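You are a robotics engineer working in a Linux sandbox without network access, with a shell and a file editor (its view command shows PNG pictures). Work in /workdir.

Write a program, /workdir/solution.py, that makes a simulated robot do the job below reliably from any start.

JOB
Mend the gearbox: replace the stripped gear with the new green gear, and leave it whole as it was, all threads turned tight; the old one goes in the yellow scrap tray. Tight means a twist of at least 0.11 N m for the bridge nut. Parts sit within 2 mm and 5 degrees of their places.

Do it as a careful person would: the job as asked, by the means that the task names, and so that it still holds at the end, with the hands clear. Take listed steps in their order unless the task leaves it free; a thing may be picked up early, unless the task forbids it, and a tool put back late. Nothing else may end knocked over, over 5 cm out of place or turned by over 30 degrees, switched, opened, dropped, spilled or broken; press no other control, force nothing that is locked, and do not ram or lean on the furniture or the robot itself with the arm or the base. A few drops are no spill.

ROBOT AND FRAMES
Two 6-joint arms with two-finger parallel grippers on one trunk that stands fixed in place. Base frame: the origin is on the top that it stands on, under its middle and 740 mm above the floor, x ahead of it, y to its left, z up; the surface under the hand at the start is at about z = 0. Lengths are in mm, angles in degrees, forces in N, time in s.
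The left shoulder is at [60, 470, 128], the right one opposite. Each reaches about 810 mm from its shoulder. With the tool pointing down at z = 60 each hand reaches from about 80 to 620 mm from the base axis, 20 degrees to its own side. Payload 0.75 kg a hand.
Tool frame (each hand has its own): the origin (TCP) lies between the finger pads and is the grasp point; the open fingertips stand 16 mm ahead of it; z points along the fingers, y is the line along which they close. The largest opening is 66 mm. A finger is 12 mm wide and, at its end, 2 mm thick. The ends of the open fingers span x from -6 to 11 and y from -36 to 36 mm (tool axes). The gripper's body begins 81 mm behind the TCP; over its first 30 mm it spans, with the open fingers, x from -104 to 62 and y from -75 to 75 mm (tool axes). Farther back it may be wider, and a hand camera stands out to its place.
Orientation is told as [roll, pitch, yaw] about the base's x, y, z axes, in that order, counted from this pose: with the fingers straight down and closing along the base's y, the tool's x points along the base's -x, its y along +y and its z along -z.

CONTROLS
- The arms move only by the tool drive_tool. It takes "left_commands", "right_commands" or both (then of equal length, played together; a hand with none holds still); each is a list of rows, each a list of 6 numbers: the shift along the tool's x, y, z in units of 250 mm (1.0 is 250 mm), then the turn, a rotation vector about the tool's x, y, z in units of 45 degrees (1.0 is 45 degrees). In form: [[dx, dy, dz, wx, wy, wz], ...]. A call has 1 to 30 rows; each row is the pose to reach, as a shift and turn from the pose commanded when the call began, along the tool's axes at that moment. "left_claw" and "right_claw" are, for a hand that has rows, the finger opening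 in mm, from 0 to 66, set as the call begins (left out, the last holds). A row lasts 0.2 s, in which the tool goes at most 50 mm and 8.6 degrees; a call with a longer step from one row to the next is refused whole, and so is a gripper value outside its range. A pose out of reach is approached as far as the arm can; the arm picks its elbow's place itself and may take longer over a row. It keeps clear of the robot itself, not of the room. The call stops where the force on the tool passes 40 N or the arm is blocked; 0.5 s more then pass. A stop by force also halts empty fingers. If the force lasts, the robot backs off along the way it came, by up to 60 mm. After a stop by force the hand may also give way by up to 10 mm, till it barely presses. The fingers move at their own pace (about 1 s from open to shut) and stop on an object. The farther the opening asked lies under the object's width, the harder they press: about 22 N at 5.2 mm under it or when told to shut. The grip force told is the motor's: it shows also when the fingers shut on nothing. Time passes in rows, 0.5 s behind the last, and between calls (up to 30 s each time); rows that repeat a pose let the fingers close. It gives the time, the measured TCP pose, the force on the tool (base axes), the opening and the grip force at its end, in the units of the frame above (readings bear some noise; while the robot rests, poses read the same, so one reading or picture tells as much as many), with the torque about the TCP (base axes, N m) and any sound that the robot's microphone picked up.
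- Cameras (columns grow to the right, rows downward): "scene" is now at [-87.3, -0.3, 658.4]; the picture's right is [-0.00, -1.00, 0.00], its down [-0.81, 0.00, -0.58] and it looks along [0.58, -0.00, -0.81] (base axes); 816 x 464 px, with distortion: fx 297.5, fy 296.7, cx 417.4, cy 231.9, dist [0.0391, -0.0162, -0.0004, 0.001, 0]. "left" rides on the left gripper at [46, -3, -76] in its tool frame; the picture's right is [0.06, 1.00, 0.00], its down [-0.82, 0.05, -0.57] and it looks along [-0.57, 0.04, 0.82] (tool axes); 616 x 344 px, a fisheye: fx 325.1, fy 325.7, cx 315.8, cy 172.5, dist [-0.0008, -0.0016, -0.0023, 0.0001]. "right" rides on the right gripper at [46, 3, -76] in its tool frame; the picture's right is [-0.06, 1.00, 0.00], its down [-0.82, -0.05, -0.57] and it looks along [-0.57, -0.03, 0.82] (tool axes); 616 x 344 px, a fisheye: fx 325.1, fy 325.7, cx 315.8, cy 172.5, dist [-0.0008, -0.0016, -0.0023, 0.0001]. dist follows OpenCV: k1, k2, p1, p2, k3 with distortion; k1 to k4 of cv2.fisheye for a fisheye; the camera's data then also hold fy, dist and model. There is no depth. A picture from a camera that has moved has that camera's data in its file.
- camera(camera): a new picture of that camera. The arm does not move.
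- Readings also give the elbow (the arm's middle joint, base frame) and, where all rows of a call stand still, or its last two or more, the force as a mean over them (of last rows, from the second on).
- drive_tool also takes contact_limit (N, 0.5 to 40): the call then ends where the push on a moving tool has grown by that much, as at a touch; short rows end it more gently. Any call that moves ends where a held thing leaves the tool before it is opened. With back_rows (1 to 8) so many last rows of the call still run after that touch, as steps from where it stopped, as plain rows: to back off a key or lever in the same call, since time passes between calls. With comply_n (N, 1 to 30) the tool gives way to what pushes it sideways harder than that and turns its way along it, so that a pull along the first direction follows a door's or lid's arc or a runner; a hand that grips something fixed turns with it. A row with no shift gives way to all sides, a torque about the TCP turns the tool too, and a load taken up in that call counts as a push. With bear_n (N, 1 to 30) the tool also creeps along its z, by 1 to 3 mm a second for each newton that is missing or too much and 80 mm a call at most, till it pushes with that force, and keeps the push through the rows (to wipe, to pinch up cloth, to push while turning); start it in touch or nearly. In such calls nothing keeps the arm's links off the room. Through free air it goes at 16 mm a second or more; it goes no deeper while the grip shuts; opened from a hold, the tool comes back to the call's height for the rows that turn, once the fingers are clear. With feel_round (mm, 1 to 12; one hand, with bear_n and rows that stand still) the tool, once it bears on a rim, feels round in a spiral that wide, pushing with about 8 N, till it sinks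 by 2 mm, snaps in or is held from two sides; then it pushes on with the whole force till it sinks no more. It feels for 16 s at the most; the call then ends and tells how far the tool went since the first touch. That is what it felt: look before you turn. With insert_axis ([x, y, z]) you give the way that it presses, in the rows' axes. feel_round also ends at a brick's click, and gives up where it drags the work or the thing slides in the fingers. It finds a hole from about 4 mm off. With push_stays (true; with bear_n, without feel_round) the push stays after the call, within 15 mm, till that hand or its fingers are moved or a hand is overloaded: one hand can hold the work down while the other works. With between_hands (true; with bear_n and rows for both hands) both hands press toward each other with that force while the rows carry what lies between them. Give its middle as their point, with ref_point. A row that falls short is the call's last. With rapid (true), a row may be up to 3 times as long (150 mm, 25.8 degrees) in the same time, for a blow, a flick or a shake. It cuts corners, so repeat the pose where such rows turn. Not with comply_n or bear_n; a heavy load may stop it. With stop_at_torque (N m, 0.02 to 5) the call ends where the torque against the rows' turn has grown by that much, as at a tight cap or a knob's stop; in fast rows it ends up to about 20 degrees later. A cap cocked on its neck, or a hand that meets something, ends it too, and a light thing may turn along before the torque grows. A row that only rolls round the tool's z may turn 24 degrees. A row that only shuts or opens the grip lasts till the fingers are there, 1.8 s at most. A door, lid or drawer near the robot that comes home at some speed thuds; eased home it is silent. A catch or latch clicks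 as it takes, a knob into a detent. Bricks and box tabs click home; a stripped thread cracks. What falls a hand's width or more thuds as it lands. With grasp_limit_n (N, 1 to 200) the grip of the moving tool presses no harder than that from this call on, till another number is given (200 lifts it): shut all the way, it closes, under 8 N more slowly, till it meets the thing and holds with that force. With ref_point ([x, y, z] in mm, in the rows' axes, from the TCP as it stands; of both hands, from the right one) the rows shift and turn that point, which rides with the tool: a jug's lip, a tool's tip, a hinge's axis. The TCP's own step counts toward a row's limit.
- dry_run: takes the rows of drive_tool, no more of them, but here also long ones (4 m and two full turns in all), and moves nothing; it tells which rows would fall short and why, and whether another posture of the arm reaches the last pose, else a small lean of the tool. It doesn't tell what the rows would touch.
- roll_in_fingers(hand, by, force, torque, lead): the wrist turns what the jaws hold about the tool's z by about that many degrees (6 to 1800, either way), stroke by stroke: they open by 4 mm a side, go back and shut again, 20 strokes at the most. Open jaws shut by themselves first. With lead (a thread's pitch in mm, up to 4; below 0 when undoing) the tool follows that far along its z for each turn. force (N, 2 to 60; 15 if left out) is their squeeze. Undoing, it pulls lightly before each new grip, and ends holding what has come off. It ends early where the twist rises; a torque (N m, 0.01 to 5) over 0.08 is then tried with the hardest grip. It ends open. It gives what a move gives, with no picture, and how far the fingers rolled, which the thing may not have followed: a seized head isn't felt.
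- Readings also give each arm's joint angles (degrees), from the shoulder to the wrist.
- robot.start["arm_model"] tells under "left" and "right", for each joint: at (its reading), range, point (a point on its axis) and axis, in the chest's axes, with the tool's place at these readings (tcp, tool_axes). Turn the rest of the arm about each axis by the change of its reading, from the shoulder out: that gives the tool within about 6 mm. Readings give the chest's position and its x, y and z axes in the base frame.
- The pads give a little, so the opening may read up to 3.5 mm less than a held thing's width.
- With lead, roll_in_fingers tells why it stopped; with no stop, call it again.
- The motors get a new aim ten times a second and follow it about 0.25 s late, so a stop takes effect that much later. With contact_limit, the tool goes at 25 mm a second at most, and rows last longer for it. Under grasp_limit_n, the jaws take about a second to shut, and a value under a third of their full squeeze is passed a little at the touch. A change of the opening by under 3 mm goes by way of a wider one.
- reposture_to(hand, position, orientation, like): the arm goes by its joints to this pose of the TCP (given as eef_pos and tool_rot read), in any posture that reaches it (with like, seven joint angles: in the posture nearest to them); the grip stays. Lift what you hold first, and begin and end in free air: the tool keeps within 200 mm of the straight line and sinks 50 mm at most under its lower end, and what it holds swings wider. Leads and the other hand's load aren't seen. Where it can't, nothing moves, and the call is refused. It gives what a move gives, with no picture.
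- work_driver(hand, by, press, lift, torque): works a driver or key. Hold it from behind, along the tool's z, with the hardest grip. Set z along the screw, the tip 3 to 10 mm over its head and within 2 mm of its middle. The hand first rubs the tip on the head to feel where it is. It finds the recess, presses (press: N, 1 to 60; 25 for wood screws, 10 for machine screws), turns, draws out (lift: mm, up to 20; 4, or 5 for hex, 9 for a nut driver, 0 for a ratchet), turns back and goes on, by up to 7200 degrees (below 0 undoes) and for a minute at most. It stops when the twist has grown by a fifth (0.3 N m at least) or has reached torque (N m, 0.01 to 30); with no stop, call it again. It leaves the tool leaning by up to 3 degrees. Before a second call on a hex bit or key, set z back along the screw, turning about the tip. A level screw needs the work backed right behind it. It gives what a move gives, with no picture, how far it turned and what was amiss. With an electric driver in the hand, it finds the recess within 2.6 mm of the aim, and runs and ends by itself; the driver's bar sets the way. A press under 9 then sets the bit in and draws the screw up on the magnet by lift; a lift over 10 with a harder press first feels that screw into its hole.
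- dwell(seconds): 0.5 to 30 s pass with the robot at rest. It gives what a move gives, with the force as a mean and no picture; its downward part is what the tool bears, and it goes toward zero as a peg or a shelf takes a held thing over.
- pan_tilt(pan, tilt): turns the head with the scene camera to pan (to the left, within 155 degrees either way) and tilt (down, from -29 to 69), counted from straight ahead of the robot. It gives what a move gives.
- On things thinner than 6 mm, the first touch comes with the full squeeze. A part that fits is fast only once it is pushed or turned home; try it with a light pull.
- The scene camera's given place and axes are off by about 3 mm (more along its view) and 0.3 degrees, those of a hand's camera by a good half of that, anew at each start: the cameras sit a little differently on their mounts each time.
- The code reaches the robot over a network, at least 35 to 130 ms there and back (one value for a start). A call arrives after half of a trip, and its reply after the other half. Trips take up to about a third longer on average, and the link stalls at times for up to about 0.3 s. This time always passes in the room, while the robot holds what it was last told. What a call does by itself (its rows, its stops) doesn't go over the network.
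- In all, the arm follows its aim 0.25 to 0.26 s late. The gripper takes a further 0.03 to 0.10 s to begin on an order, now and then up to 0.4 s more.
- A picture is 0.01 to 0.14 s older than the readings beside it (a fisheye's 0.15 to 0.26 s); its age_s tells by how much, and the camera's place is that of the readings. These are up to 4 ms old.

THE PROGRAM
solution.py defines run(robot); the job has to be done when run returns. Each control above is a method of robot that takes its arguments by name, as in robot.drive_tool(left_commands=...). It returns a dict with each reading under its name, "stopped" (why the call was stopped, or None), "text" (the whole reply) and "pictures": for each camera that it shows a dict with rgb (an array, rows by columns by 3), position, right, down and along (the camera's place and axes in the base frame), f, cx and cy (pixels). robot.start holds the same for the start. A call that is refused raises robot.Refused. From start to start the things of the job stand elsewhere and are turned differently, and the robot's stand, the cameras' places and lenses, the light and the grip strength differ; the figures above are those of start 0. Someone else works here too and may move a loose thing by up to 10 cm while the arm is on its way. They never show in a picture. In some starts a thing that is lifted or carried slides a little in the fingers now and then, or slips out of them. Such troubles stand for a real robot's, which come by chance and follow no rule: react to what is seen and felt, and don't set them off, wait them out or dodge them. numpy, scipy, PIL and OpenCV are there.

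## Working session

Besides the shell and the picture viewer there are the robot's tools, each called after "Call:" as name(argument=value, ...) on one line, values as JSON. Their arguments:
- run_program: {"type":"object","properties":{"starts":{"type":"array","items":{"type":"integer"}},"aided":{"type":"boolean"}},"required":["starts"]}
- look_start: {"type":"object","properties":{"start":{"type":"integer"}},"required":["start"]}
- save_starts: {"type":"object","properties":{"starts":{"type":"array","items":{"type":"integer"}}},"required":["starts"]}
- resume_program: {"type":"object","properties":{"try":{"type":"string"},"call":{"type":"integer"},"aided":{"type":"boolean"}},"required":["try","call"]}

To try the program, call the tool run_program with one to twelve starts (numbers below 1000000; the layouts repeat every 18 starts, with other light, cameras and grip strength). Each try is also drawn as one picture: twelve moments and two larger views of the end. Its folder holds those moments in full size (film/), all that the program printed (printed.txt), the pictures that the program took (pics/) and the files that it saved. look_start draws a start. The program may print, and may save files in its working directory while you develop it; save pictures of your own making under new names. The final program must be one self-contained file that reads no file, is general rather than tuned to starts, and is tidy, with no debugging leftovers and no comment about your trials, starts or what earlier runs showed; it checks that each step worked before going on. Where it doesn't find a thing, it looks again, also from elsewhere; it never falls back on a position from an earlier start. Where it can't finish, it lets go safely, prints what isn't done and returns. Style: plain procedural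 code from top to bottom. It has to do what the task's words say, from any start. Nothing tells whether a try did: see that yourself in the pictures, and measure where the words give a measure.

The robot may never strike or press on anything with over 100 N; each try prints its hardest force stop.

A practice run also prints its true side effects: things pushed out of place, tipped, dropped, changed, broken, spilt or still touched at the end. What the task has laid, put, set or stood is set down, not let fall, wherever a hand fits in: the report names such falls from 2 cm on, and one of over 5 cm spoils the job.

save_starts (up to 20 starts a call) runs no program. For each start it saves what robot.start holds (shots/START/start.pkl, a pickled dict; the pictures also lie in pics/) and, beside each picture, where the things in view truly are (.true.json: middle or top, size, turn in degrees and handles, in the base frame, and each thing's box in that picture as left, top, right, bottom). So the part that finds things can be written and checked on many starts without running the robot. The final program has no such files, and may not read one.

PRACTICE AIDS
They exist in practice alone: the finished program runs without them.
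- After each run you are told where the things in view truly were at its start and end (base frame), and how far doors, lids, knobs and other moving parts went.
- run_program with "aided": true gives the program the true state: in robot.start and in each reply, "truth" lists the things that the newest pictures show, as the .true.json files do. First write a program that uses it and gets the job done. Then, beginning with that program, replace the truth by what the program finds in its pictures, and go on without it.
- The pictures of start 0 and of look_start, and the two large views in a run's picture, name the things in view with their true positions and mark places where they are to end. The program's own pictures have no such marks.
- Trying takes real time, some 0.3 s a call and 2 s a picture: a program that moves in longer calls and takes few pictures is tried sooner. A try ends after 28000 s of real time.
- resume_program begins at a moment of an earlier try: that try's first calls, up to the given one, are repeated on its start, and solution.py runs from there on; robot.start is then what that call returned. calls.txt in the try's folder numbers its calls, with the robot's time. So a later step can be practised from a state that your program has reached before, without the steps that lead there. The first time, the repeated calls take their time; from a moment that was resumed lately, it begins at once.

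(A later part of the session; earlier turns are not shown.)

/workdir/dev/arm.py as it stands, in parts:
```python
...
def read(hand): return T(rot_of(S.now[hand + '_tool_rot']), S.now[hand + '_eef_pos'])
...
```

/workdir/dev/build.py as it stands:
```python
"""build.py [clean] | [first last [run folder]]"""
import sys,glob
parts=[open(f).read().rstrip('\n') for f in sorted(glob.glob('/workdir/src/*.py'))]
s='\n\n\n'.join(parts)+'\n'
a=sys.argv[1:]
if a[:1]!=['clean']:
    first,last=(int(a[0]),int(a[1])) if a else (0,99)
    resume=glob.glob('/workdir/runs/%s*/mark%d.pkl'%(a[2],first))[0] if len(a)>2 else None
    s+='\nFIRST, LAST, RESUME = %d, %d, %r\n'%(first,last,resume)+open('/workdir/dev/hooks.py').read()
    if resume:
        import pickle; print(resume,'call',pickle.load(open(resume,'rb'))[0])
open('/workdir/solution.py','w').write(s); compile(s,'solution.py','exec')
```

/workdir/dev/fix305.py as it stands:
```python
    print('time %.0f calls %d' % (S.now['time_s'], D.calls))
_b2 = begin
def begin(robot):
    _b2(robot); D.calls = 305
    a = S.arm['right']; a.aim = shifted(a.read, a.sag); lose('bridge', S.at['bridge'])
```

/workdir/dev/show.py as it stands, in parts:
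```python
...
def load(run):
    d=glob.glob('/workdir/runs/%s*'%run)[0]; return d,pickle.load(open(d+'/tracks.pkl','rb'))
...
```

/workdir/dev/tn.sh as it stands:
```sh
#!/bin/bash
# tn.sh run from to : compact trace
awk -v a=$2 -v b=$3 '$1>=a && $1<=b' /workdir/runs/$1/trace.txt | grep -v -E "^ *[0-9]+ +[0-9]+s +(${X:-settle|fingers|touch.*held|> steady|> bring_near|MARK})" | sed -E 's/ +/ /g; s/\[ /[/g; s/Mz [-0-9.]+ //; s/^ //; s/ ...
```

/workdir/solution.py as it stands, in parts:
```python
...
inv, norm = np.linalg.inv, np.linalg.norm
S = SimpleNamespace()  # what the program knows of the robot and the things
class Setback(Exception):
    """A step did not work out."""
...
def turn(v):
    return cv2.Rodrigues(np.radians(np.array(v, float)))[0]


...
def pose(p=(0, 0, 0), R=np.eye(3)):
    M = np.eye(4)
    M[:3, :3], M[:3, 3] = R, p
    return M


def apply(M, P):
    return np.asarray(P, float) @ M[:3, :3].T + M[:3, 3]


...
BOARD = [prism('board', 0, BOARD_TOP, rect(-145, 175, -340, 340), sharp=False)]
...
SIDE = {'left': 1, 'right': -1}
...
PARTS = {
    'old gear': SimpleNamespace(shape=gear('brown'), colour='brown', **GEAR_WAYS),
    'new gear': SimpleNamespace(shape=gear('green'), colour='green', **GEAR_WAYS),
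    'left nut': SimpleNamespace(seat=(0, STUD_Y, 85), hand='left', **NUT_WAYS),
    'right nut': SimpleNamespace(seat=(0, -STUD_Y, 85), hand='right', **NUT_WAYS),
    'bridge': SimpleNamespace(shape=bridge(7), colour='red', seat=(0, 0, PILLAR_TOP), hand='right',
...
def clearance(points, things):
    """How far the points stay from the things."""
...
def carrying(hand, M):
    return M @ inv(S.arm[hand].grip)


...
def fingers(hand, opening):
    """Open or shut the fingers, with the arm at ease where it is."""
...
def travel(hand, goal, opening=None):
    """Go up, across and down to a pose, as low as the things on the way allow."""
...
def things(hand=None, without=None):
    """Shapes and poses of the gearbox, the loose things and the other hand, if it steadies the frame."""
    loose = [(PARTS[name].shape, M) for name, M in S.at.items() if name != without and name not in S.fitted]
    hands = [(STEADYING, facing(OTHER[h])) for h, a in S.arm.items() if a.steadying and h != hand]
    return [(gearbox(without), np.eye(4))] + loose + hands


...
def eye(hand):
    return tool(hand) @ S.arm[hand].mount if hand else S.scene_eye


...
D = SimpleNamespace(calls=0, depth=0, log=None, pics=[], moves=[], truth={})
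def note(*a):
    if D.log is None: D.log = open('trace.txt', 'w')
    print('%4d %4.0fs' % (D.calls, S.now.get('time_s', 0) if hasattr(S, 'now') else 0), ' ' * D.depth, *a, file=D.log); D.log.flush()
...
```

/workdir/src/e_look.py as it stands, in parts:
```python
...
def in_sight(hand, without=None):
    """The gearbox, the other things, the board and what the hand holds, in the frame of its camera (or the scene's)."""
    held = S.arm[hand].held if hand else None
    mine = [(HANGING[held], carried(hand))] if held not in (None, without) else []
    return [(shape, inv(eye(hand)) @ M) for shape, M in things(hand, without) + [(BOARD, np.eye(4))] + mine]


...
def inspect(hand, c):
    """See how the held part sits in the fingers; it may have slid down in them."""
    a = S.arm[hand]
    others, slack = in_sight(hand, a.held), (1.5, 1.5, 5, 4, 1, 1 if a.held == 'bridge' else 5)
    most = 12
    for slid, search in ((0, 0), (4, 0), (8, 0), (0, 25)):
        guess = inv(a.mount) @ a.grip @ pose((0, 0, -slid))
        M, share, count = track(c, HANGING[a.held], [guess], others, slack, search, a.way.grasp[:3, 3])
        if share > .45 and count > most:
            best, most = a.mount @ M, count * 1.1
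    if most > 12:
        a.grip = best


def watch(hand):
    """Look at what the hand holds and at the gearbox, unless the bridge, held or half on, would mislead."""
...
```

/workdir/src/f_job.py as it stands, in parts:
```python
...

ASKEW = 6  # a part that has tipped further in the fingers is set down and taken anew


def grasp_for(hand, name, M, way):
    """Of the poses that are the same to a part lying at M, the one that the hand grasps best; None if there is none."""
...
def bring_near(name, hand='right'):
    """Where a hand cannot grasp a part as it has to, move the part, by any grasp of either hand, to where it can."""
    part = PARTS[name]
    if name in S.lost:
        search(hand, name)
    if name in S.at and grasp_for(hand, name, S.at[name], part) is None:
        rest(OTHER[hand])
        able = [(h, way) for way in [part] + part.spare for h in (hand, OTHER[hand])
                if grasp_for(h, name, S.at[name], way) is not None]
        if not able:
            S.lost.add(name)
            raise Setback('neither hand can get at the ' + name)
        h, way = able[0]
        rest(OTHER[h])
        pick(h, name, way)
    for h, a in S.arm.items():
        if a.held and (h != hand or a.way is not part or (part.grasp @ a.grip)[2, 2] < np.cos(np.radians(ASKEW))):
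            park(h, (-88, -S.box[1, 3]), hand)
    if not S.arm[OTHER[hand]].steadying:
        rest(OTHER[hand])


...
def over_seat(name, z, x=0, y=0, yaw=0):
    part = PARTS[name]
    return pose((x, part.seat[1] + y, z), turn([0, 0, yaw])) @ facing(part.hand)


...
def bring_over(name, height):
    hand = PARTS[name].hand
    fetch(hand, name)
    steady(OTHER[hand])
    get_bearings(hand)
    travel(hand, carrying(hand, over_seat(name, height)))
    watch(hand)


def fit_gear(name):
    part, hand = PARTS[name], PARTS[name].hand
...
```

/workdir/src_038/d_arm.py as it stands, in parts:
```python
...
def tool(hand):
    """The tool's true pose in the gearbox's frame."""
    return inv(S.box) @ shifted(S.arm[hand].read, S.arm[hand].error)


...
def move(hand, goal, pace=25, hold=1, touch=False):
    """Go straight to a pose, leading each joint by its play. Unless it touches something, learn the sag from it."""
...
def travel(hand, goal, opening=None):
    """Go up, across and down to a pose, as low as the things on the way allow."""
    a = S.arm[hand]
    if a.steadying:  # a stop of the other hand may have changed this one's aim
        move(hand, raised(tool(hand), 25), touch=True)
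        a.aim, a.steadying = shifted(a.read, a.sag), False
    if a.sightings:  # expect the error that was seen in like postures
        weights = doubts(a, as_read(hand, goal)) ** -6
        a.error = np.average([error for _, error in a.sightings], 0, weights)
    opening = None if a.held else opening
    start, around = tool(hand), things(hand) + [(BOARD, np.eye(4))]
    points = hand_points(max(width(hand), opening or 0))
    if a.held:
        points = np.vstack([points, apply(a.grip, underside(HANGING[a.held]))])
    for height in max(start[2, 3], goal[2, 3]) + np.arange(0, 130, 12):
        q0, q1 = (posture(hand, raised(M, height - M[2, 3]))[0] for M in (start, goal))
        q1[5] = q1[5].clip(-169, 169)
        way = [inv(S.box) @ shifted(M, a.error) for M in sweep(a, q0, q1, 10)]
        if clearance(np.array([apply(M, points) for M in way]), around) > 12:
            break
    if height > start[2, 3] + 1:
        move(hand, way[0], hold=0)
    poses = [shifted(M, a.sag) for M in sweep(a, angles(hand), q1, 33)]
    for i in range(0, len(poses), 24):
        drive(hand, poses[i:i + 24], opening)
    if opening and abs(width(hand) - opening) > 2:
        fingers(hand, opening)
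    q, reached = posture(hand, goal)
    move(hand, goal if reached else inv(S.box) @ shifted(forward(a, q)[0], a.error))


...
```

```bash
cd /workdir && grep -l "0.12/24 0.08/16 0.04/9" runs/*/trace.txt; grep -h -B3 -A14 "0.12/24 0.08/16 0.04/9" runs/*/trace.txt | cut -c1-200;  grep -l "0.11/7 0.09/7 0.16/13" runs/*/trace.txt; grep -H -E "TRUE.*(green gear|stripped gear|bridge nut) \[[-0-9, ]+\] y-?[0-9]+ t([6-9]|[1-9][0-9]+)" runs/0[23]*/trace.txt | grep -o -E "^[^ ]+ +[0-9]+|(green gear|stripped gear|bridge nut) \[[-0-9, ]+\] y-?[0-9]+ t([6-9]|[1-9][0-9]+)" | paste - - | cut -c1-120 | head -40
```

```text
runs/033_start124/trace.txt
 636  882s  > set_down left
 638  884s   travel left -> [ 17.7 183.4  75.9] tilt[ 0.1 15.2] yaw 90.3 F[ 0.4 -0.9  1.3] Mz 0.03 w 46.9 held [ 16.7 181.8  56.5][  -0.6   -0.3 -179.8]
 639  884s   TRUE stripped gear [17, 183, 69] y-128 t0
 639  884s   inspect left -> 0.12/24 0.08/16 0.04/9 0.02/4 off [-0.9  1.7 -1.  -0.1  0.2  0.1]
 640  886s   settle left 1.5 -> [ 18.3 184.4  55.6] tilt[-0.3 15.2] yaw 90.5 F[-0.4 -0.8  2.4] Mz 0.05 w 46.9 held [ 17.4 182.7  36.2][  -0.1   -0.3 -179.5]
 641  888s   touch [ 19.  183.2  41.1] tilt[-0.2 15.3] yaw 90.2 F[-0.6 -0.3  4.3] Mz 0.03 w 46.9 held [ 18.1 181.5  21.7][  -0.1   -0.5 -179.8]
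 642  889s    fingers left 59.9 -> [ 17.8 183.8  40.4] tilt[ 0.1 15.1] yaw 90.1 F[-0.7 -0.4 -0.9] Mz -0.01 w 59.9
 642  889s   let_go left 59.9 -> [ 17.8 183.8  40.4] tilt[ 0.1 15.1] yaw 90.1 F[-0.7 -0.4 -0.9] Mz -0.01 w 59.9
 644  890s   TRUE stripped gear [18, 183, 34] y-128 t0
 644  890s   locate left old gear 35.0 -> False 0.27/71 [ 18.1 181.5  21.7][  -0.1   -0.5 -179.8]
 644  890s   locate left old gear 25.0 -> False 0.27/71 0.27/71 0.16/25 [ 18.1 181.5  21.7][  -0.1   -0.5 -179.8]
 644  890s  on_yellow left -> True
 644  890s  > clear_away
 647  897s   travel left -> [-100.3  419.5  198.5] tilt[-0.3  0.6] yaw -0.5 F[-0.7  0.2 -0.7] Mz 0.00 w 59.9
runs/033_start122/trace.txt
runs/024_start8/trace.txt: 586	bridge nut [1, 81, 93] y66 t30
runs/025_start14/trace.txt: 506	bridge nut [6, 82, 94] y33 t90
runs/025_start14/trace.txt: 517	bridge nut [66, 67, 27] y-42 t90
runs/025_start26/trace.txt: 561	bridge nut [-12, 91, 94] y-140 t90
runs/025_start26/trace.txt: 585	bridge nut [-169, 111, 9] y4 t90
runs/026_start26/trace.txt: 873	bridge nut [-91, 67, 24] y11 t180
runs/026_start26/trace.txt: 876	bridge nut [-115, 120, 24] y10 t180
runs/026_start26/trace.txt: 906	bridge nut [-117, 122, 47] y21 t180
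runs/026_start26/trace.txt: 909	bridge nut [-117, 120, 49] y21 t180
runs/026_start26/trace.txt: 914	bridge nut [-116, 120, 50] y21 t180
runs/026_start26/trace.txt: 920	bridge nut [-3, 95, 123] y21 t180
runs/026_start26/trace.txt: 925	bridge nut [-2, 91, 110] y21 t179
runs/026_start26/trace.txt: 938	bridge nut [1, 90, 91] y21 t180
runs/026_start26/trace.txt:1056 1393	bridge nut [0, 91, 91] y40 t180
runs/026_start26/trace.txt:1175 1602	bridge nut [1, 90, 91] y39 t180
runs/026_start26/trace.txt:1292 1809	bridge nut [0, 90, 91] y40 t180
runs/027_start26/trace.txt: 116	bridge nut [-1, 92, 96] y69 t22
runs/030_start22/trace.txt: 365	bridge nut [3, -79, 94] y-10 t90
runs/030_start22/trace.txt: 374	bridge nut [-27, -77, 63] y1 t90
```

```bash
cd /workdir && python3 - <<'E'
def sub(f,a,b):
    s=open(f).read(); assert s.count(a)==1,(f,a,s.count(a)); open(f,'w').write(s.replace(a,b))
sub('src/e_look.py','''    """See how the held part sits in the fingers; it may have slid down in them."""
    a = S.arm[hand]
    others, slack = in_sight(hand, a.held), (1.5, 1.5, 5, 4, 1, 1 if a.held == 'bridge' else 5)
    most = 12
    for slid, search in ((0, 0), (4, 0), (8, 0), (0, 25)):
        guess = inv(a.mount) @ a.grip @ pose((0, 0, -slid))
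''','''    """See how the held part sits in the fingers; it may have slid down in them, and the bridge may have swung."""
    a = S.arm[hand]
    others, slack, most = in_sight(hand, a.held), (1.5, 1.5, 5, 4, 1, 1 if a.held == 'bridge' else 5), 12
    swings = [(2, angle, 0) for angle in (14, -14) if a.held == 'bridge']
    for slid, swung, search in [(0, 0, 0), (4, 0, 0), (8, 0, 0), (0, 0, 25)] + swings:
        guess = inv(a.mount) @ a.grip @ pose((0, 0, -slid), turn([swung, 0, 0]))
''')
sub('src/f_job.py','''ASKEW = 6  # a part that has tipped further in the fingers is set down and taken anew


''','''def askew(hand):
    """By what angle the held part has tipped in the fingers."""
    return np.degrees(np.arccos(min(1, (S.arm[hand].way.grasp @ S.arm[hand].grip)[2, 2])))


''')
sub('src/f_job.py',"(part.grasp @ a.grip)[2, 2] < np.cos(np.radians(ASKEW))):","askew(h) > 6):")
sub('src/f_job.py','''    travel(hand, carrying(hand, over_seat(name, height)))
    watch(hand)
''','''    travel(hand, carrying(hand, over_seat(name, height)))
    watch(hand)
    if askew(hand) > 10:
        raise Setback('the %s has tipped in the fingers' % name)
''')
E
python3 dev/build.py 6 6 039_start162; cat dev/fix305.py | tail -4 >> solution.py; sed -n 1,12p src/f_job.py
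```

```text
/workdir/runs/039_start162/mark6.pkl call 286
# ---------------------------------------------------------------- picking up and setting down

def askew(hand):
    """By what angle the held part has tipped in the fingers."""
    return np.degrees(np.arccos(min(1, (S.arm[hand].way.grasp @ S.arm[hand].grip)[2, 2])))


def grasp_for(hand, name, M, way):
    """Of the poses that are the same to a part lying at M, the one that the hand grasps best; None if there is none."""
    points, around, ranked = hand_points(way.opening), things(hand, name), []
    for angle in PARTS[name].spins:
        G = spun(M, angle) @ way.grasp
```

Call:
resume_program(try="039_start162", call=305, aided=true)

```text
start 162: the program ran to its end; ended at 578 s after 95 calls; force stops 0; side effects: gb frame is still touched; picture: runs/041_start162/film.png
truly, at the start (base frame, mm): blue gear middle [250.0, -13.0, 62.0], turned -90.0 degrees; green gear middle [286.0, -258.0, 30.0], turned 105.0 degrees; white gear middle [250.0, -82.0, 77.0], turned -90.0 degrees; bearing bridge middle [250.0, -40.0, 88.0], turned -90.0 degrees; bridge nut middle [250.0, 50.0, 91.0], turned -90.0 degrees; bridge nut middle [250.0, -130.0, 91.0], turned -90.0 degrees; output pulley middle [250.0, -82.0, 99.0], turned -90.0 degrees; stripped gear middle [250.0, -47.0, 66.0], turned -90.0 degrees; yellow scrap tray top [335.0, 175.0, 22.0], turned -90.0 degrees; motor pinion middle [250.0, 22.0, 59.0], turned to 0.0 degrees (shut 0.0, open 360.0); yellow scrap tray middle [335.0, 175.0, 29.0], turned -90.0 degrees; gearbox frame middle [250.0, -40.0, 56.0], turned -90.0 degrees; cream project board middle [265.0, -40.0, 16.0], turned -90.0 degrees; gearbox leaflet middle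 [542.0, -32.0, 133.0], turned -89.0 degrees
truly, at the end (base frame, mm): blue gear middle [250.0, -12.0, 62.0], turned -90.0 degrees; green gear middle [250.0, -47.0, 66.0], turned 105.0 degrees; white gear middle [250.0, -81.0, 77.0], turned -79.0 degrees; bearing bridge middle [250.0, -39.0, 88.0], turned -90.0 degrees; bridge nut middle [163.0, 98.0, 24.0], turned 75.0 degrees; bridge nut middle [162.0, -179.0, 24.0], turned 73.0 degrees; output pulley middle [250.0, -81.0, 99.0], turned -79.0 degrees; stripped gear middle [161.0, 1.0, 30.0], turned -90.0 degrees; motor pinion middle [250.0, 22.0, 59.0], turned to -0.0 degrees (shut 0.0, open 360.0); gearbox frame middle [250.0, -40.0, 56.0], turned -90.0 degrees; cream project board middle [265.0, -40.0, 16.0], turned -90.0 degrees; yellow scrap tray middle [335.0, 175.0, 29.0], turned -90.0 degrees; gearbox leaflet middle [542.0, -32.0, 133.0], turned -89.0 degrees
truly, parts that move: motor pinion turns from 0 (shut) to 360 (open) degrees: 0 at the start, 0 to 0 on the way, -0 at the end
time 577 calls 400
```

```bash
cd /workdir && sed -n 360,369p runs/040_start162/calls.txt; wc -l runs/040_start162/calls.txt; python3 dev/build.py 6 6 039_start162; cat >> solution.py <<'E'
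_b2 = begin
def begin(robot):
    _b2(robot); D.calls = 366
    moves, arms = pickle.load(open('/workdir/runs/040_start162/moves.pkl', 'rb'))
    for h in SIDE:
        m = [m for m in moves if m['hand'] == h and m['call'] <= 366][-1]
        S.arm[h].aim, S.arm[h].sag, S.arm[h].error, S.arm[h].sightings = m['aim1'], m['sag'], arms[h].error, arms[h].sightings
    a = S.arm['right']; a.held, a.way, a.grip = 'bridge', PARTS['bridge'], inv(PARTS['bridge'].grasp); S.at.pop('bridge')
E
```

```text
360 531.9 s drive_tool
361 532.0 s camera
362 533.2 s drive_tool
363 535.5 s drive_tool
364 538.0 s drive_tool
365 539.6 s drive_tool
366 541.5 s drive_tool
367 541.6 s camera
368 543.0 s drive_tool
369 543.1 s camera
413 runs/040_start162/calls.txt
/workdir/runs/039_start162/mark6.pkl call 286
```

Call:
resume_program(try="040_start162", call=366, aided=true)

```text
start 162: the program ran to its end; ended at 788 s after 213 calls; force stops 0; side effects: gb frame is still touched; picture: runs/042_start162/film.png
truly, at the start (base frame, mm): blue gear middle [250.0, -13.0, 62.0], turned -90.0 degrees; green gear middle [286.0, -258.0, 30.0], turned 105.0 degrees; white gear middle [250.0, -82.0, 77.0], turned -90.0 degrees; bearing bridge middle [250.0, -40.0, 88.0], turned -90.0 degrees; bridge nut middle [250.0, 50.0, 91.0], turned -90.0 degrees; bridge nut middle [250.0, -130.0, 91.0], turned -90.0 degrees; output pulley middle [250.0, -82.0, 99.0], turned -90.0 degrees; stripped gear middle [250.0, -47.0, 66.0], turned -90.0 degrees; yellow scrap tray top [335.0, 175.0, 22.0], turned -90.0 degrees; motor pinion middle [250.0, 22.0, 59.0], turned to 0.0 degrees (shut 0.0, open 360.0); yellow scrap tray middle [335.0, 175.0, 29.0], turned -90.0 degrees;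 gearbox frame middle [250.0, -40.0, 56.0], turned -90.0 degrees; cream project board middle [265.0, -40.0, 16.0], turned -90.0 degrees; gearbox leaflet middle [542.0, -32.0, 133.0], turned -89.0 degrees
truly, at the end (base frame, mm): blue gear middle [250.0, -12.0, 62.0], turned -90.0 degrees; green gear middle [250.0, -47.0, 66.0], turned 105.0 degrees; white gear middle [250.0, -81.0, 77.0], turned -81.0 degrees; bearing bridge middle [250.0, -39.0, 88.0], turned -90.0 degrees; bridge nut middle [163.0, 98.0, 24.0], turned 75.0 degrees; bridge nut middle [162.0, -179.0, 24.0], turned 73.0 degrees; output pulley middle [250.0, -81.0, 99.0], turned -81.0 degrees; stripped gear middle [161.0, 1.0, 30.0], turned -90.0 degrees; motor pinion middle [250.0, 22.0, 59.0], turned to -0.0 degrees (shut 0.0, open 360.0); gearbox frame middle [250.0, -40.0, 56.0], turned -90.0 degrees; cream project board middle [265.0, -40.0, 16.0], turned -90.0 degrees; yellow scrap tray middle [335.0, 175.0, 29.0], turned -90.0 degrees; gearbox leaflet middle [542.0, -32.0, 133.0], turned -89.0 degrees
truly, parts that move: motor pinion turns from 0 (shut) to 360 (open) degrees: 0 at the start, 0 to 0 on the way, -0 at the end
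Setback: the bridge has tipped in the fingers
Setback: the bridge has tipped in the fingers
Setback: the bridge has tipped in the fingers
Setback: the bridge has tipped in the fingers
Setback: the bridge has tipped in the fingers
Setback: the bridge has tipped in the fingers
time 787 calls 579
```

```bash
cd /workdir && X="fingers|MARK|settle|locate|sight|> steady" W=190 dev/tn.sh 042_start162 366 480 | grep -v "travel left"; grep -E "inspect|SETB|take right" runs/042_start162/trace.txt | tail -28 | cut -c1-190
```

```text
367 STEP 6 fit_bridge bridge
370 travel right -> [0.3 -12.5 148.9] yaw -90.1 F[0.1 1.1 1.4] w 25.5 held [0.5 -0.2 135.5][0.2 -0.4 -0.2]
371 TRUE  bearing bridge [0, -1, 146] y-90 t17; 
371 inspect right -> 0.14/13 0.40/47 0.38/46 0.32/38 0.67/78 0.11/7 off [0.4 -0.5 -1.6 -16.5 -0. -0.2]
371 SETBACK the bridge has tipped in the fingers
371 STEP 6 fit_bridge bridge
371 > set_down right
374 travel right -> [90.5 16.2 83.6] yaw -90.2 F[-5.2 -6.9 -1.7] w 25.5 held [90.1 21.9 67.5][-10.1 0.3 0. ]
375 TRUE  bearing bridge [90, 26, 75] y-91 t10; 
375 inspect right -> 0.82/99 0.80/96 0.78/94 0.82/99 0.23/26 0.67/83 off [0.1 -1.1 -2.6 -16.9 -0.1 0. ]
379 touch [88.2 14.7 52.9] yaw -89.9 F[0.3 -0.5 5. ] w 25.5 held [88.1 21.1 37.7][-10.2 0. 0.1]
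380 let_go right 38.5 -> [88.8 15.3 53.7] yaw -90.0 F[-1.5 -1.8 -0.4] w 38.5
382 TRUE  bearing bridge [87, 25, 44] y-90 t11; 
382 > pick right bridge
385 travel right 44.0 -> [87.9 10.3 97.4] yaw -90.2 F[3.3 4.8 -2.4] w 44.4
398 take right bridge -> [87.1 11.9 54. ] yaw -90.3 F[0.8 0.1 -0.1] w 25.5 held [87.8 21.8 38.6][-10.4 1.5 -0.1]
400 TRUE  bearing bridge [85, 22, 65] y-90 t11; 
400 inspect right -> 0.67/74 0.69/76 0.71/78 0.68/75 0.29/38 0.44/47 off [0.2 -1.5 -0. -0.1 0.1 0.2]
403 travel right -> [0.7 -15. 146.7] yaw -90.0 F[0.4 1. 0.7] w 25.5 held [0.6 -1.3 133.3][0. -0.3 -0.2]
404 TRUE  bearing bridge [0, -2, 142] y-90 t13; 
404 inspect right -> 0.75/81 0.69/81 0.68/79 0.72/84 0.68/82 0.14/10 off [-0.3 -3. -0.7 -11.9 0.2 0.5]
404 SETBACK the bridge has tipped in the fingers
404 STEP 6 fit_bridge bridge
404 > set_down right
407 travel right -> [91.1 12.3 85.7] yaw -89.5 F[0.8 0.7 0.7] w 25.5 held [91.3 21.8 68.8][-9.9 -0.1 0.1]
408 TRUE  bearing bridge [90, 23, 76] y-90 t9; 
408 inspect right -> 0.84/106 0.84/106 0.80/102 0.84/106 0.24/29 0.50/61 off [-0. -2.6 -1.3 -12.5 0. 0.3]
411 touch [89.2 11.7 54.6] yaw -89.6 F[0.7 1.6 5.2] w 25.5 held [89.2 20.7 38.3][-9.9 -0.1 0.1]
412 let_go right 38.5 -> [89.3 12.6 55. ] yaw -89.6 F[0.9 1.8 0.3] w 38.5
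414 TRUE  bearing bridge [88, 21, 44] y-90 t11; 
414 > pick right bridge
417 travel right 44.0 -> [87.2 8.6 97. ] yaw -90.5 F[0.9 2.8 -0.8] w 44.4
429 take right bridge -> [88.8 8. 54.3] yaw -90.2 F[-0.2 -0.6 0.5] w 25.5 held [88.3 18.3 38.6][-10.4 1.6 -0.1]
431 TRUE  bearing bridge [87, 20, 64] y-90 t11; 
431 inspect right -> 0.69/76 0.70/77 0.70/77 0.70/77 0.33/43 0.59/64 off [0.2 -1.6 0.5 -0. -0.1 0.2]
434 travel right -> [-0.7 -14. 149.3] yaw -89.8 F[-0.1 1. 1. ] w 25.5 held [-0.8 -0.1 135.4][0.1 -0.2 -0.1]
435 TRUE  bearing bridge [-1, -1, 144] y-90 t16; 
435 inspect right -> 0.15/17 0.22/24 0.38/46 0.14/14 0.70/81 0.12/9 off [0.2 -1.4 0.3 -15.5 -0.1 -0. ]
435 SETBACK the bridge has tipped in the fingers
435 STEP 6 fit_bridge bridge
435 > set_down right
438 travel right -> [88.3 16.2 84.3] yaw -89.8 F[-5. -6.7 -2. ] w 25.5 held [88.1 22.9 66.3][-10. 0.1 0.2]
439 TRUE  bearing bridge [87, 27, 74] y-90 t10; 
439 inspect right -> 0.82/103 0.79/99 0.76/96 0.82/103 0.26/31 0.72/89 off [0.1 -1.9 -0.4 -15.8 -0.3 0.1]
442 touch [89.4 14. 54.7] yaw -89.8 F[1.1 3.7 9.5] w 25.5 held [89.5 21.1 37.3][-10.1 -0.3 0.1]
443 let_go right 38.5 -> [89.7 13.9 54. ] yaw -89.8 F[-2.2 -3.2 -0.4] w 38.5
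445 TRUE  bearing bridge [88, 24, 44] y-90 t11; 
445 > pick right bridge
448 travel right 44.0 -> [90.1 8.9 98.4] yaw -90.3 F[3.6 5.6 -0.5] w 44.4
461 take right bridge -> [89.5 13. 53.9] yaw -90.4 F[1. 1.4 0.5] w 25.5 held [89. 21.6 38.5][-10.4 1.3 -0.1]
463 TRUE  bearing bridge [88, 22, 65] y-90 t11; 
463 inspect right -> 0.72/78 0.75/81 0.73/80 0.71/77 0.37/49 0.49/53 off [0.2 -0. 0.6 0.2 -0.1 -0. ]
466 travel right -> [0.6 -12.3 147.5] yaw -90.0 F[0.2 -0.1 0.9] w 25.5 held [0.5 0.1 133.5][0. -0.2 0. ]
467 TRUE  bearing bridge [0, -1, 142] y-90 t14; 
467 inspect right -> 0.17/16 0.79/95 0.80/97 0.76/92 0.72/87 0.13/9 off [0.2 -1.6 -0.6 -12.9 -0.1 0. ]
467 SETBACK the bridge has tipped in the fingers
467 STEP 6 fit_bridge bridge
467 > set_down right
470 travel right -> [90.5 13.8 88.5] yaw -89.8 F[-2.1 -3.2 -0.6] w 25.5 held [90.3 21.7 71.7][-9.6 -0.2 0.2]
471 TRUE  bearing bridge [89, 23, 78] y-90 t9; 
471 inspect right -> 0.70/90 0.67/86 0.73/95 0.69/89 0.46/57 0.38/45 off [0.2 -1.5 -1. -13.3 -0.1 0.1]
474 touch [89.2 15.1 55. ] yaw -89.8 F[0.1 -1.2 6.1] w 25.5 held [89.1 22.7 38.5][-10. -0.2 0.1]
475 let_go right 38.5 -> [89. 15.6 54.2] yaw -89.8 F[-2.4 -3.8 -0.3] w 38.5
477 TRUE   bearing bridge [88, 24, 44] y-90 t11; 
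477 > pick right bridge
480 travel right 44.0 -> [88.2 10.7 99.2] yaw -90.2 F[4. 6.1 0.1] w 44.4
 404  585s  inspect right -> 0.75/81 0.69/81 0.68/79 0.72/84 0.68/82 0.14/10 off [ -0.3  -3.   -0.7 -11.9   0.2   0.5]
 404  585s  SETBACK the bridge has tipped in the fingers
 408  591s   inspect right -> 0.84/106 0.84/106 0.80/102 0.84/106 0.24/29 0.50/61 off [ -0.   -2.6  -1.3 -12.5   0.    0.3]
 429  613s   take right bridge -> [88.8  8.  54.3] tilt[ 1.5 -4.5] yaw -90.2 F[-0.2 -0.6  0.5] Mz 0.04 w 25.5 held [88.3 18.3 38.6][-10.4   1.6  -0.1]
 431  615s   inspect right -> 0.69/76 0.70/77 0.70/77 0.70/77 0.33/43 0.59/64 off [ 0.2 -1.6  0.5 -0.  -0.1  0.2]
 435  621s  inspect right -> 0.15/17 0.22/24 0.38/46 0.14/14 0.70/81 0.12/9 off [  0.2  -1.4   0.3 -15.5  -0.1  -0. ]
 435  621s  SETBACK the bridge has tipped in the fingers
 439  628s   inspect right -> 0.82/103 0.79/99 0.76/96 0.82/103 0.26/31 0.72/89 off [  0.1  -1.9  -0.4 -15.8  -0.3   0.1]
 461  651s   take right bridge -> [89.5 13.  53.9] tilt[ 1.1 -4.8] yaw -90.4 F[1.  1.4 0.5] Mz 0.00 w 25.5 held [89.  21.6 38.5][-10.4   1.3  -0.1]
 463  653s   inspect right -> 0.72/78 0.75/81 0.73/80 0.71/77 0.37/49 0.49/53 off [ 0.2 -0.   0.6  0.2 -0.1 -0. ]
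 467  659s  inspect right -> 0.17/16 0.79/95 0.80/97 0.76/92 0.72/87 0.13/9 off [  0.2  -1.6  -0.6 -12.9  -0.1   0. ]
 467  659s  SETBACK the bridge has tipped in the fingers
 471  666s   inspect right -> 0.70/90 0.67/86 0.73/95 0.69/89 0.46/57 0.38/45 off [  0.2  -1.5  -1.  -13.3  -0.1   0.1]
 490  686s   take right bridge -> [89.2 11.6 54.2] tilt[ 1.1 -4.6] yaw -90.5 F[1.6 2.9 1.4] Mz -0.06 w 25.5 held [88.5 21.3 38.9][-10.4   1.1  -0.2]
 492  688s   inspect right -> 0.68/76 0.68/76 0.71/79 0.69/77 0.38/50 0.41/38 off [ 0.2 -1.1  0.6  0.   0.1 -0.1]
 496  694s  inspect right -> 0.71/85 0.70/84 0.69/83 0.72/87 0.68/83 0.11/8 off [  0.2  -2.9  -0.3 -12.7   0.1  -0.1]
 496  694s  SETBACK the bridge has tipped in the fingers
 500  701s   inspect right -> 0.80/103 0.78/101 0.78/101 0.80/103 0.24/29 0.45/55 off [  0.   -2.3  -0.6 -13.1  -0.1   0.1]
 522  723s   take right bridge -> [87.8  9.2 52.7] tilt[ 2.2 -4.4] yaw -90.9 F[-1.6 -1.9  0.6] Mz -0.01 w 25.5 held [88.  18.9 38.8][-10.5   1.8  -0.4]
 524  725s   inspect right -> 0.81/88 0.82/89 0.78/85 0.81/88 0.37/47 0.61/64 off [ 0.2 -1.5 -1.  -0.3  0.5  0.1]
 528  731s  inspect right -> 0.15/17 0.84/97 0.39/48 0.85/99 0.78/92 0.07/6 off [ -0.2  -3.9  -3.3 -15.1   0.5   0.3]
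 528  731s  SETBACK the bridge has tipped in the fingers
 532  738s   inspect right -> 0.81/100 0.82/101 0.82/101 0.81/100 0.23/27 0.36/43 off [ -0.   -3.2  -3.  -15.3   0.6   0.4]
 552  759s   take right bridge -> [87.7  8.1 53.7] tilt[ 1.  -4.4] yaw -90.2 F[0.8 0.4 0.7] Mz -0.02 w 25.5 held [87.2 17.8 38.5][-10.4   1.   -0.1]
 554  761s   inspect right -> 0.75/82 0.74/81 0.75/82 0.75/82 0.30/38 0.57/60 off [ 0.2 -1.   0.2 -0.2 -0.   0.2]
 558  765s  inspect right -> 0.70/72 0.68/62 0.65/58 0.67/69 0.35/43 0.25/23 off [ 0.2 -1.8 -0.2 -0.5 -0.1  0.2]
 560  767s   inspect right -> 0.75/75 0.63/64 0.58/60 0.72/73 0.26/31 0.23/19 off [ 0.  -2.1 -0.4 -0.4 -0.2  0.3]
 569  776s  inspect right -> 0.81/76 0.78/73 0.71/70 0.82/77 0.19/21 0.29/23 off [ 0.1 -2.3 -0.6 -0.5 -0.2  0.2]
```

```bash
cd /workdir && cat dev/mv.py; python3 dev/mv.py 042_start162 400 404; python3 dev/mv.py 042_start162 554 558; python3 dev/mv.py 039_start160 280 330 | head -40; grep -E "^ (39[89]|40[0-4]|55[2-8]) " runs/042_start162/calls.txt
```

```text
"""mv.py run from to : the moves"""
import sys,glob,pickle
exec(open('/workdir/src/a_base.py').read())
np.set_printoptions(precision=1, suppress=True, linewidth=220)
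d=glob.glob('/workdir/runs/%s*'%sys.argv[1])[0]
M,A=pickle.load(open(d+'/moves.pkl','rb'))
for m in M:
    if int(sys.argv[2])<=m['call']<=int(sys.argv[3]):
        print(m['call'],m['hand'][0],'way',gap(m['r0'],m['goal'])[:3],'miss',gap(m['goal'],m['r1']),'sag',m['sag'][:3],'F',np.array(m['F']),'q',m['q1'][:3], 'T' if m['touch'] else '')
401 r way [ -2.8  -4.1 189.4] miss [-1.8 -1.9  1.8 -0.2  0.   0.1] sag [-6.  -4.  -8.2] F [-5.  -5.7 -4. ] q [55.7 30.7 38.3] 
403 r way [  -2.1    0.9 -117. ] miss [ 0.4 -1.3 -0.7 -0.  -0.3 -0.2] sag [-5.4 -3.4 -8.8] F [0.4 1.  0.7] q [61.8 10.8 93.2] 
555 r way [-0.  -0.  95.9] miss [-2.6 -3.2 -4.2 -0.  -0.1 -0.1] sag [-6.9 -4.8 -8.2] F [ 1.   0.1 -3.4] q [55.7 29.6 59.2] 
557 r way [ -1.8  -0.5 -21.3] miss [-1.1 -1.9  1.7  0.  -0.2  0.1] sag [-6.  -3.7 -6.8] F [-0.5  0.4  1.4] q [62.  10.6 93. ] 
280 r way [ -0.6   0.4 -12. ] miss [ 1.1 -0.4  1.2  0.  -0.  -0.3] sag [-1.4 -1.  -4.8] F [ 1.3 -0.4  1.2] q [47.  16.8 96.4] T
281 r way [ -1.1   0.4 -12. ] miss [ 1.3 -0.3  1.4 -0.1 -0.1 -0.2] sag [-1.4 -1.  -4.8] F [ 1.1 -0.6  1.2] q [47.  17.7 97.2] T
282 r way [-1.3  0.3 -5.4] miss [ 1.4 -0.2  3.3  0.  -0.2 -0.2] sag [-1.4 -1.  -4.8] F [ 0.2 -3.2  6.8] q [47.  17.8 97.5] T
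284 r way [ 0.  0. 45.] miss [-0.5 -0.8 -1.2 -0.1  0.  -0.3] sag [-1.4 -1.  -4.8] F [ 0.9  0.2 -3. ] q [47.1 14.6 93.4] 
288 r way [  3.1  -0.6 -26. ] miss [0.2 1.5 1.1 0.4 0.1 0.2] sag [-1.2 -0.8 -4.4] F [-0.2  0.8  0.5] q [39.3 27.6 75.3] 
290 r way [  0.7  -0.8 -24.7] miss [ 0.2  0.5  0.5  0.2  0.2 -0.1] sag [-1.3 -1.3 -4.8] F [0.7 0.3 1.8] q [39.3 28.9 77.8] 
292 r way [ 0.8 -1.  -8. ] miss [ 1.6  0.   1.  -0.1  0.   0. ] sag [-1.4 -1.4 -5. ] F [0.8 0.8 1.9] q [39.3 29.4 78.4] 
293 r way [-1.6 -0.  -1. ] miss [ 0.9 -0.1 -0.6 -0.   0.2 -0.1] sag [-1.9 -1.5 -5.3] F [3.7 2.5 0.2] q [39.3 29.3 78.8] 
294 r way [ -0.9   0.1 -14.4] miss [-0.7  1.2  0.4  0.1 -0.2  0.1] sag [-2.2 -1.4 -5.1] F [ 0.3 -0.4  1.7] q [39.6 30.  80.5] 
296 r way [ 1.6 -2.4 -0.5] miss [-0.1  0.4 -1.  -0.1  0.   0.2] sag [-2.  -1.9 -5.2] F [0.3 1.5 0.9] q [39.6 30.1 80.6] 
298 r way [ 0.  0. 25.] miss [-0.8 -0.9 -3.2 -0.4  0.6 -0.3] sag [-1.9 -2.  -4.9] F [ 0.5  0.8 -3.6] q [39.6 28.8 78.3] 
300 r way [ -0.   -0.  110.8] miss [ 0.5 -1.8 -0.8 -0.  -0.1 -0.4] sag [-1.6 -1.7 -3.8] F [ 1.   0.6 -1.9] q [39.5 25.4 62.5] 
302 r way [ -2.   -0.4 -33.6] miss [-0.4 -1.3  1.5 -0.1 -0.3  0.2] sag [-1.8 -1.1 -3.5] F [0.6 0.5 1.2] q [47.3 13.1 89.4] 
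304 r way [  1.3   0.1 -11.6] miss [-0.9  0.4  1.1  0.   0.   0. ] sag [-1.7 -0.6 -4. ] F [-0.5  0.4  1.1] q [47.  13.4 91.2] 
306 r way [ 1.8 -0.2 -0.4] miss [-0.6 -0.7 -1.5 -0.3  0.   0.1] sag [-1.4 -0.8 -4.4] F [3.2 3.3 0.4] q [46.8 13.4 91.7] 
307 r way [0.6 0.7 1.5] miss [-0.1 -0.2  0.8  0.1 -0.2  0.3] sag [-1.2 -0.5 -3.8] F [ 0.7  3.  -0.6] q [46.7 13.2 91.7] 
308 r way [  0.1   0.2 -10.3] miss [ 0.6 -0.1  1.5  0.1 -0.2  0. ] sag [-1.2 -0.4 -4.1] F [ 0.5 -0.4  1.1] q [46.7 13.7 92.7] 
309 r way [-0.6  0.1 -1.5] miss [ 0.3 -0.5  0.1 -0.  -0.2 -0.1] sag [-1.4 -0.4 -4.6] F [ 0.7 -1.2  0.9] q [46.7 13.7 93. ] 
311 r way [  0.5   0.3 -11. ] miss [ 0.4  0.2  0.9 -0.  -0.1 -0.1] sag [-1.5 -0.2 -4.6] F [ 0.  -1.1  1. ] q [46.7 14.4 93.9] T
312 r way [-0.1  0.4 -4.4] miss [ 0.6 -0.3 -0.1 -0.  -0.1 -0.1] sag [-1.5 -0.2 -4.6] F [-0.1 -0.1  1.2] q [46.7 14.7 94.3] 
314 r way [-0.1 -0.1 -0.8] miss [ 1.  -1.  -1.2  0.1  0.2 -0.3] sag [-1.7 -0.1 -4.6] F [-3.3 -3.3 -1.1] q [46.7 15.  94.2] 
315 r way [-1.   1.   1.2] miss [-0.4 -0.5 -0.8 -0.2  0.   0.1] sag [-2.1  0.3 -4.2] F [ 0.3 -1.6 -3.1] q [47.  15.  94.1] 
316 r way [0.4 0.5 0.8] miss [-0.1 -0.5 -0.1 -0.1  0.1  0. ] sag [-1.9  0.4 -3.9] F [ 0.6 -1.3 -3.6] q [46.9 14.9 94. ] 
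317 r way [ -0.2  -0.1 -12. ] miss [ 0.7  0.   2.2 -0.  -0.1 -0. ] sag [-1.9  0.6 -3.9] F [ 2.1 -0.7  0.8] q [46.9 15.5 95.2] T
318 r way [-0.7 -0.  -3.1] miss [ 0.8  0.   1.7 -0.  -0.1 -0.1] sag [-1.9  0.6 -3.9] F [-0.5 -1.5  2.3] q [46.9 15.6 95.3] T
319 r way [ -0.8  -0.  -12. ] miss [ 1.6  0.5  9.1  0.3 -0.6 -0. ] sag [-1.9  0.6 -3.9] F [-0.6 -4.7 12.3] q [46.9 15.7 95.9] T
322 r way [-0.  -0.  25.9] miss [ 0.9  0.1  0.5 -0.   0.  -0.4] sag [-1.9  0.6 -3.9] F [-0.1 -0.3 -2.5] q [47.  14.3 93.2] 
324 r way [ 0.2  0.1 -0.1] miss [-1.3  1.   1.   0.2 -0.   0.4] sag [-2.2  0.6 -4. ] F [-1.8 -2.8 -0.5] q [47.3 14.4 92.7] 
327 r way [-0.  -0.  21.9] miss [-0.3 -0.6 -0.4  0.   0.1 -0.1] sag [-1.8  0.2 -4.4] F [ 0.2 -0.7 -2.3] q [47.3 13.2 90.2] 
329 r way [ 0.4  0.3 -5. ] miss [-0.9  1.5  1.3  0.2 -0.3  0.2] sag [-1.7  0.4 -4.2] F [-2.9 -3.4 -0.3] q [49.4 16.2 83.5] 
```

```bash
cd /workdir && python3 - <<'E'
def sub(f,a,b):
    s=open(f).read(); assert s.count(a)==1,(f,a,s.count(a)); open(f,'w').write(s.replace(a,b))
sub('src/d_arm.py','''    """Go up, across and down to a pose, as low as the things on the way allow."""''','''    """Go up, across and down to a pose, as low as the things on the way allow, or else where there is most room."""''')
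sub('src/d_arm.py','''    start, around = tool(hand), things(hand) + [(BOARD, np.eye(4))]
''','''    start, around, routes = tool(hand), things(hand) + [(BOARD, np.eye(4))], []
''')
sub('src/d_arm.py','''        if clearance(np.array([apply(M, points) for M in way]), around) > 12:
            break
    if height > start[2, 3] + 1:
        move(hand, way[0], hold=0)
''','''        room = clearance(np.array([apply(M, points) for M in way]), around)
        routes.append((room + height / 20, height, way[0], q1))
        if room > 12:
            break
    _, height, top, q1 = max(routes)
    if height > start[2, 3] + 1:
        move(hand, top, hold=0)
''')
s=open('dev/build.py').read()
s=s.replace("    s+='\\nFIRST","    s=s.replace('    _, height, top, q1 = max(routes)\\n','    _, height, top, q1 = max(routes)\\n    if room <= 12: note(\"TIGHT\", hand, a.held, round(height), [round(r[0] - r[1] / 20) for r in routes], round(routes[0][1]))\\n')\n    s+='\\nFIRST")
open('dev/build.py','w').write(s)
E
tail -8 solution.py > dev/fix366.py; cat dev/fix366.py | head -3; python3 dev/build.py 6 6 039_start162; grep -n TIGHT solution.py; cat dev/fix366.py >> solution.py; python3 -c "compile(open('solution.py').read(),'s','exec')"
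```

```text
_b2 = begin
def begin(robot):
    _b2(robot); D.calls = 366
/workdir/runs/039_start162/mark6.pkl call 286
701:    if room <= 12: note("TIGHT", hand, a.held, round(height), [round(r[0] - r[1] / 20) for r in routes], round(routes[0][1]))
```

Call:
resume_program(try="040_start162", call=366, aided=true)

```text
start 162: the program ran to its end; ended at 612 s after 65 calls; force stops 0; side effects: gb frame is still touched; picture: runs/043_start162/film.png
truly, at the start (base frame, mm): blue gear middle [250.0, -13.0, 62.0], turned -90.0 degrees; green gear middle [286.0, -258.0, 30.0], turned 105.0 degrees; white gear middle [250.0, -82.0, 77.0], turned -90.0 degrees; bearing bridge middle [250.0, -40.0, 88.0], turned -90.0 degrees; bridge nut middle [250.0, 50.0, 91.0], turned -90.0 degrees; bridge nut middle [250.0, -130.0, 91.0], turned -90.0 degrees; output pulley middle [250.0, -82.0, 99.0], turned -90.0 degrees; stripped gear middle [250.0, -47.0, 66.0], turned -90.0 degrees; yellow scrap tray top [335.0, 175.0, 22.0], turned -90.0 degrees; motor pinion middle [250.0, 22.0, 59.0], turned to 0.0 degrees (shut 0.0, open 360.0); yellow scrap tray middle [335.0, 175.0, 29.0], turned -90.0 degrees; gearbox frame middle [250.0, -40.0, 56.0], turned -90.0 degrees; cream project board middle [265.0, -40.0, 16.0], turned -90.0 degrees; gearbox leaflet middle [542.0, -32.0, 133.0], turned -89.0 degrees
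truly, at the end (base frame, mm): blue gear middle [250.0, -13.0, 62.0], turned -90.0 degrees; green gear middle [250.0, -47.0, 66.0], turned 105.0 degrees; white gear middle [250.0, -81.0, 77.0], turned -80.0 degrees; bearing bridge middle [251.0, -39.0, 88.0], turned -90.0 degrees; bridge nut middle [163.0, 98.0, 24.0], turned 75.0 degrees; bridge nut middle [162.0, -179.0, 24.0], turned 73.0 degrees; output pulley middle [250.0, -81.0, 99.0], turned -80.0 degrees; stripped gear middle [161.0, 1.0, 30.0], turned -90.0 degrees; motor pinion middle [250.0, 22.0, 59.0], turned to -0.0 degrees (shut 0.0, open 360.0); gearbox frame middle [250.0, -40.0, 56.0], turned -90.0 degrees; cream project board middle [265.0, -40.0, 16.0], turned -90.0 degrees; yellow scrap tray middle [335.0, 175.0, 29.0], turned -90.0 degrees; gearbox leaflet middle [542.0, -32.0, 133.0], turned -89.0 degrees
truly, parts that move: motor pinion turns from 0 (shut) to 360 (open) degrees: 0 at the start, 0 to 0 on the way, -0 at the end
Setback: the bridge has tipped in the fingers
time 611 calls 431
```

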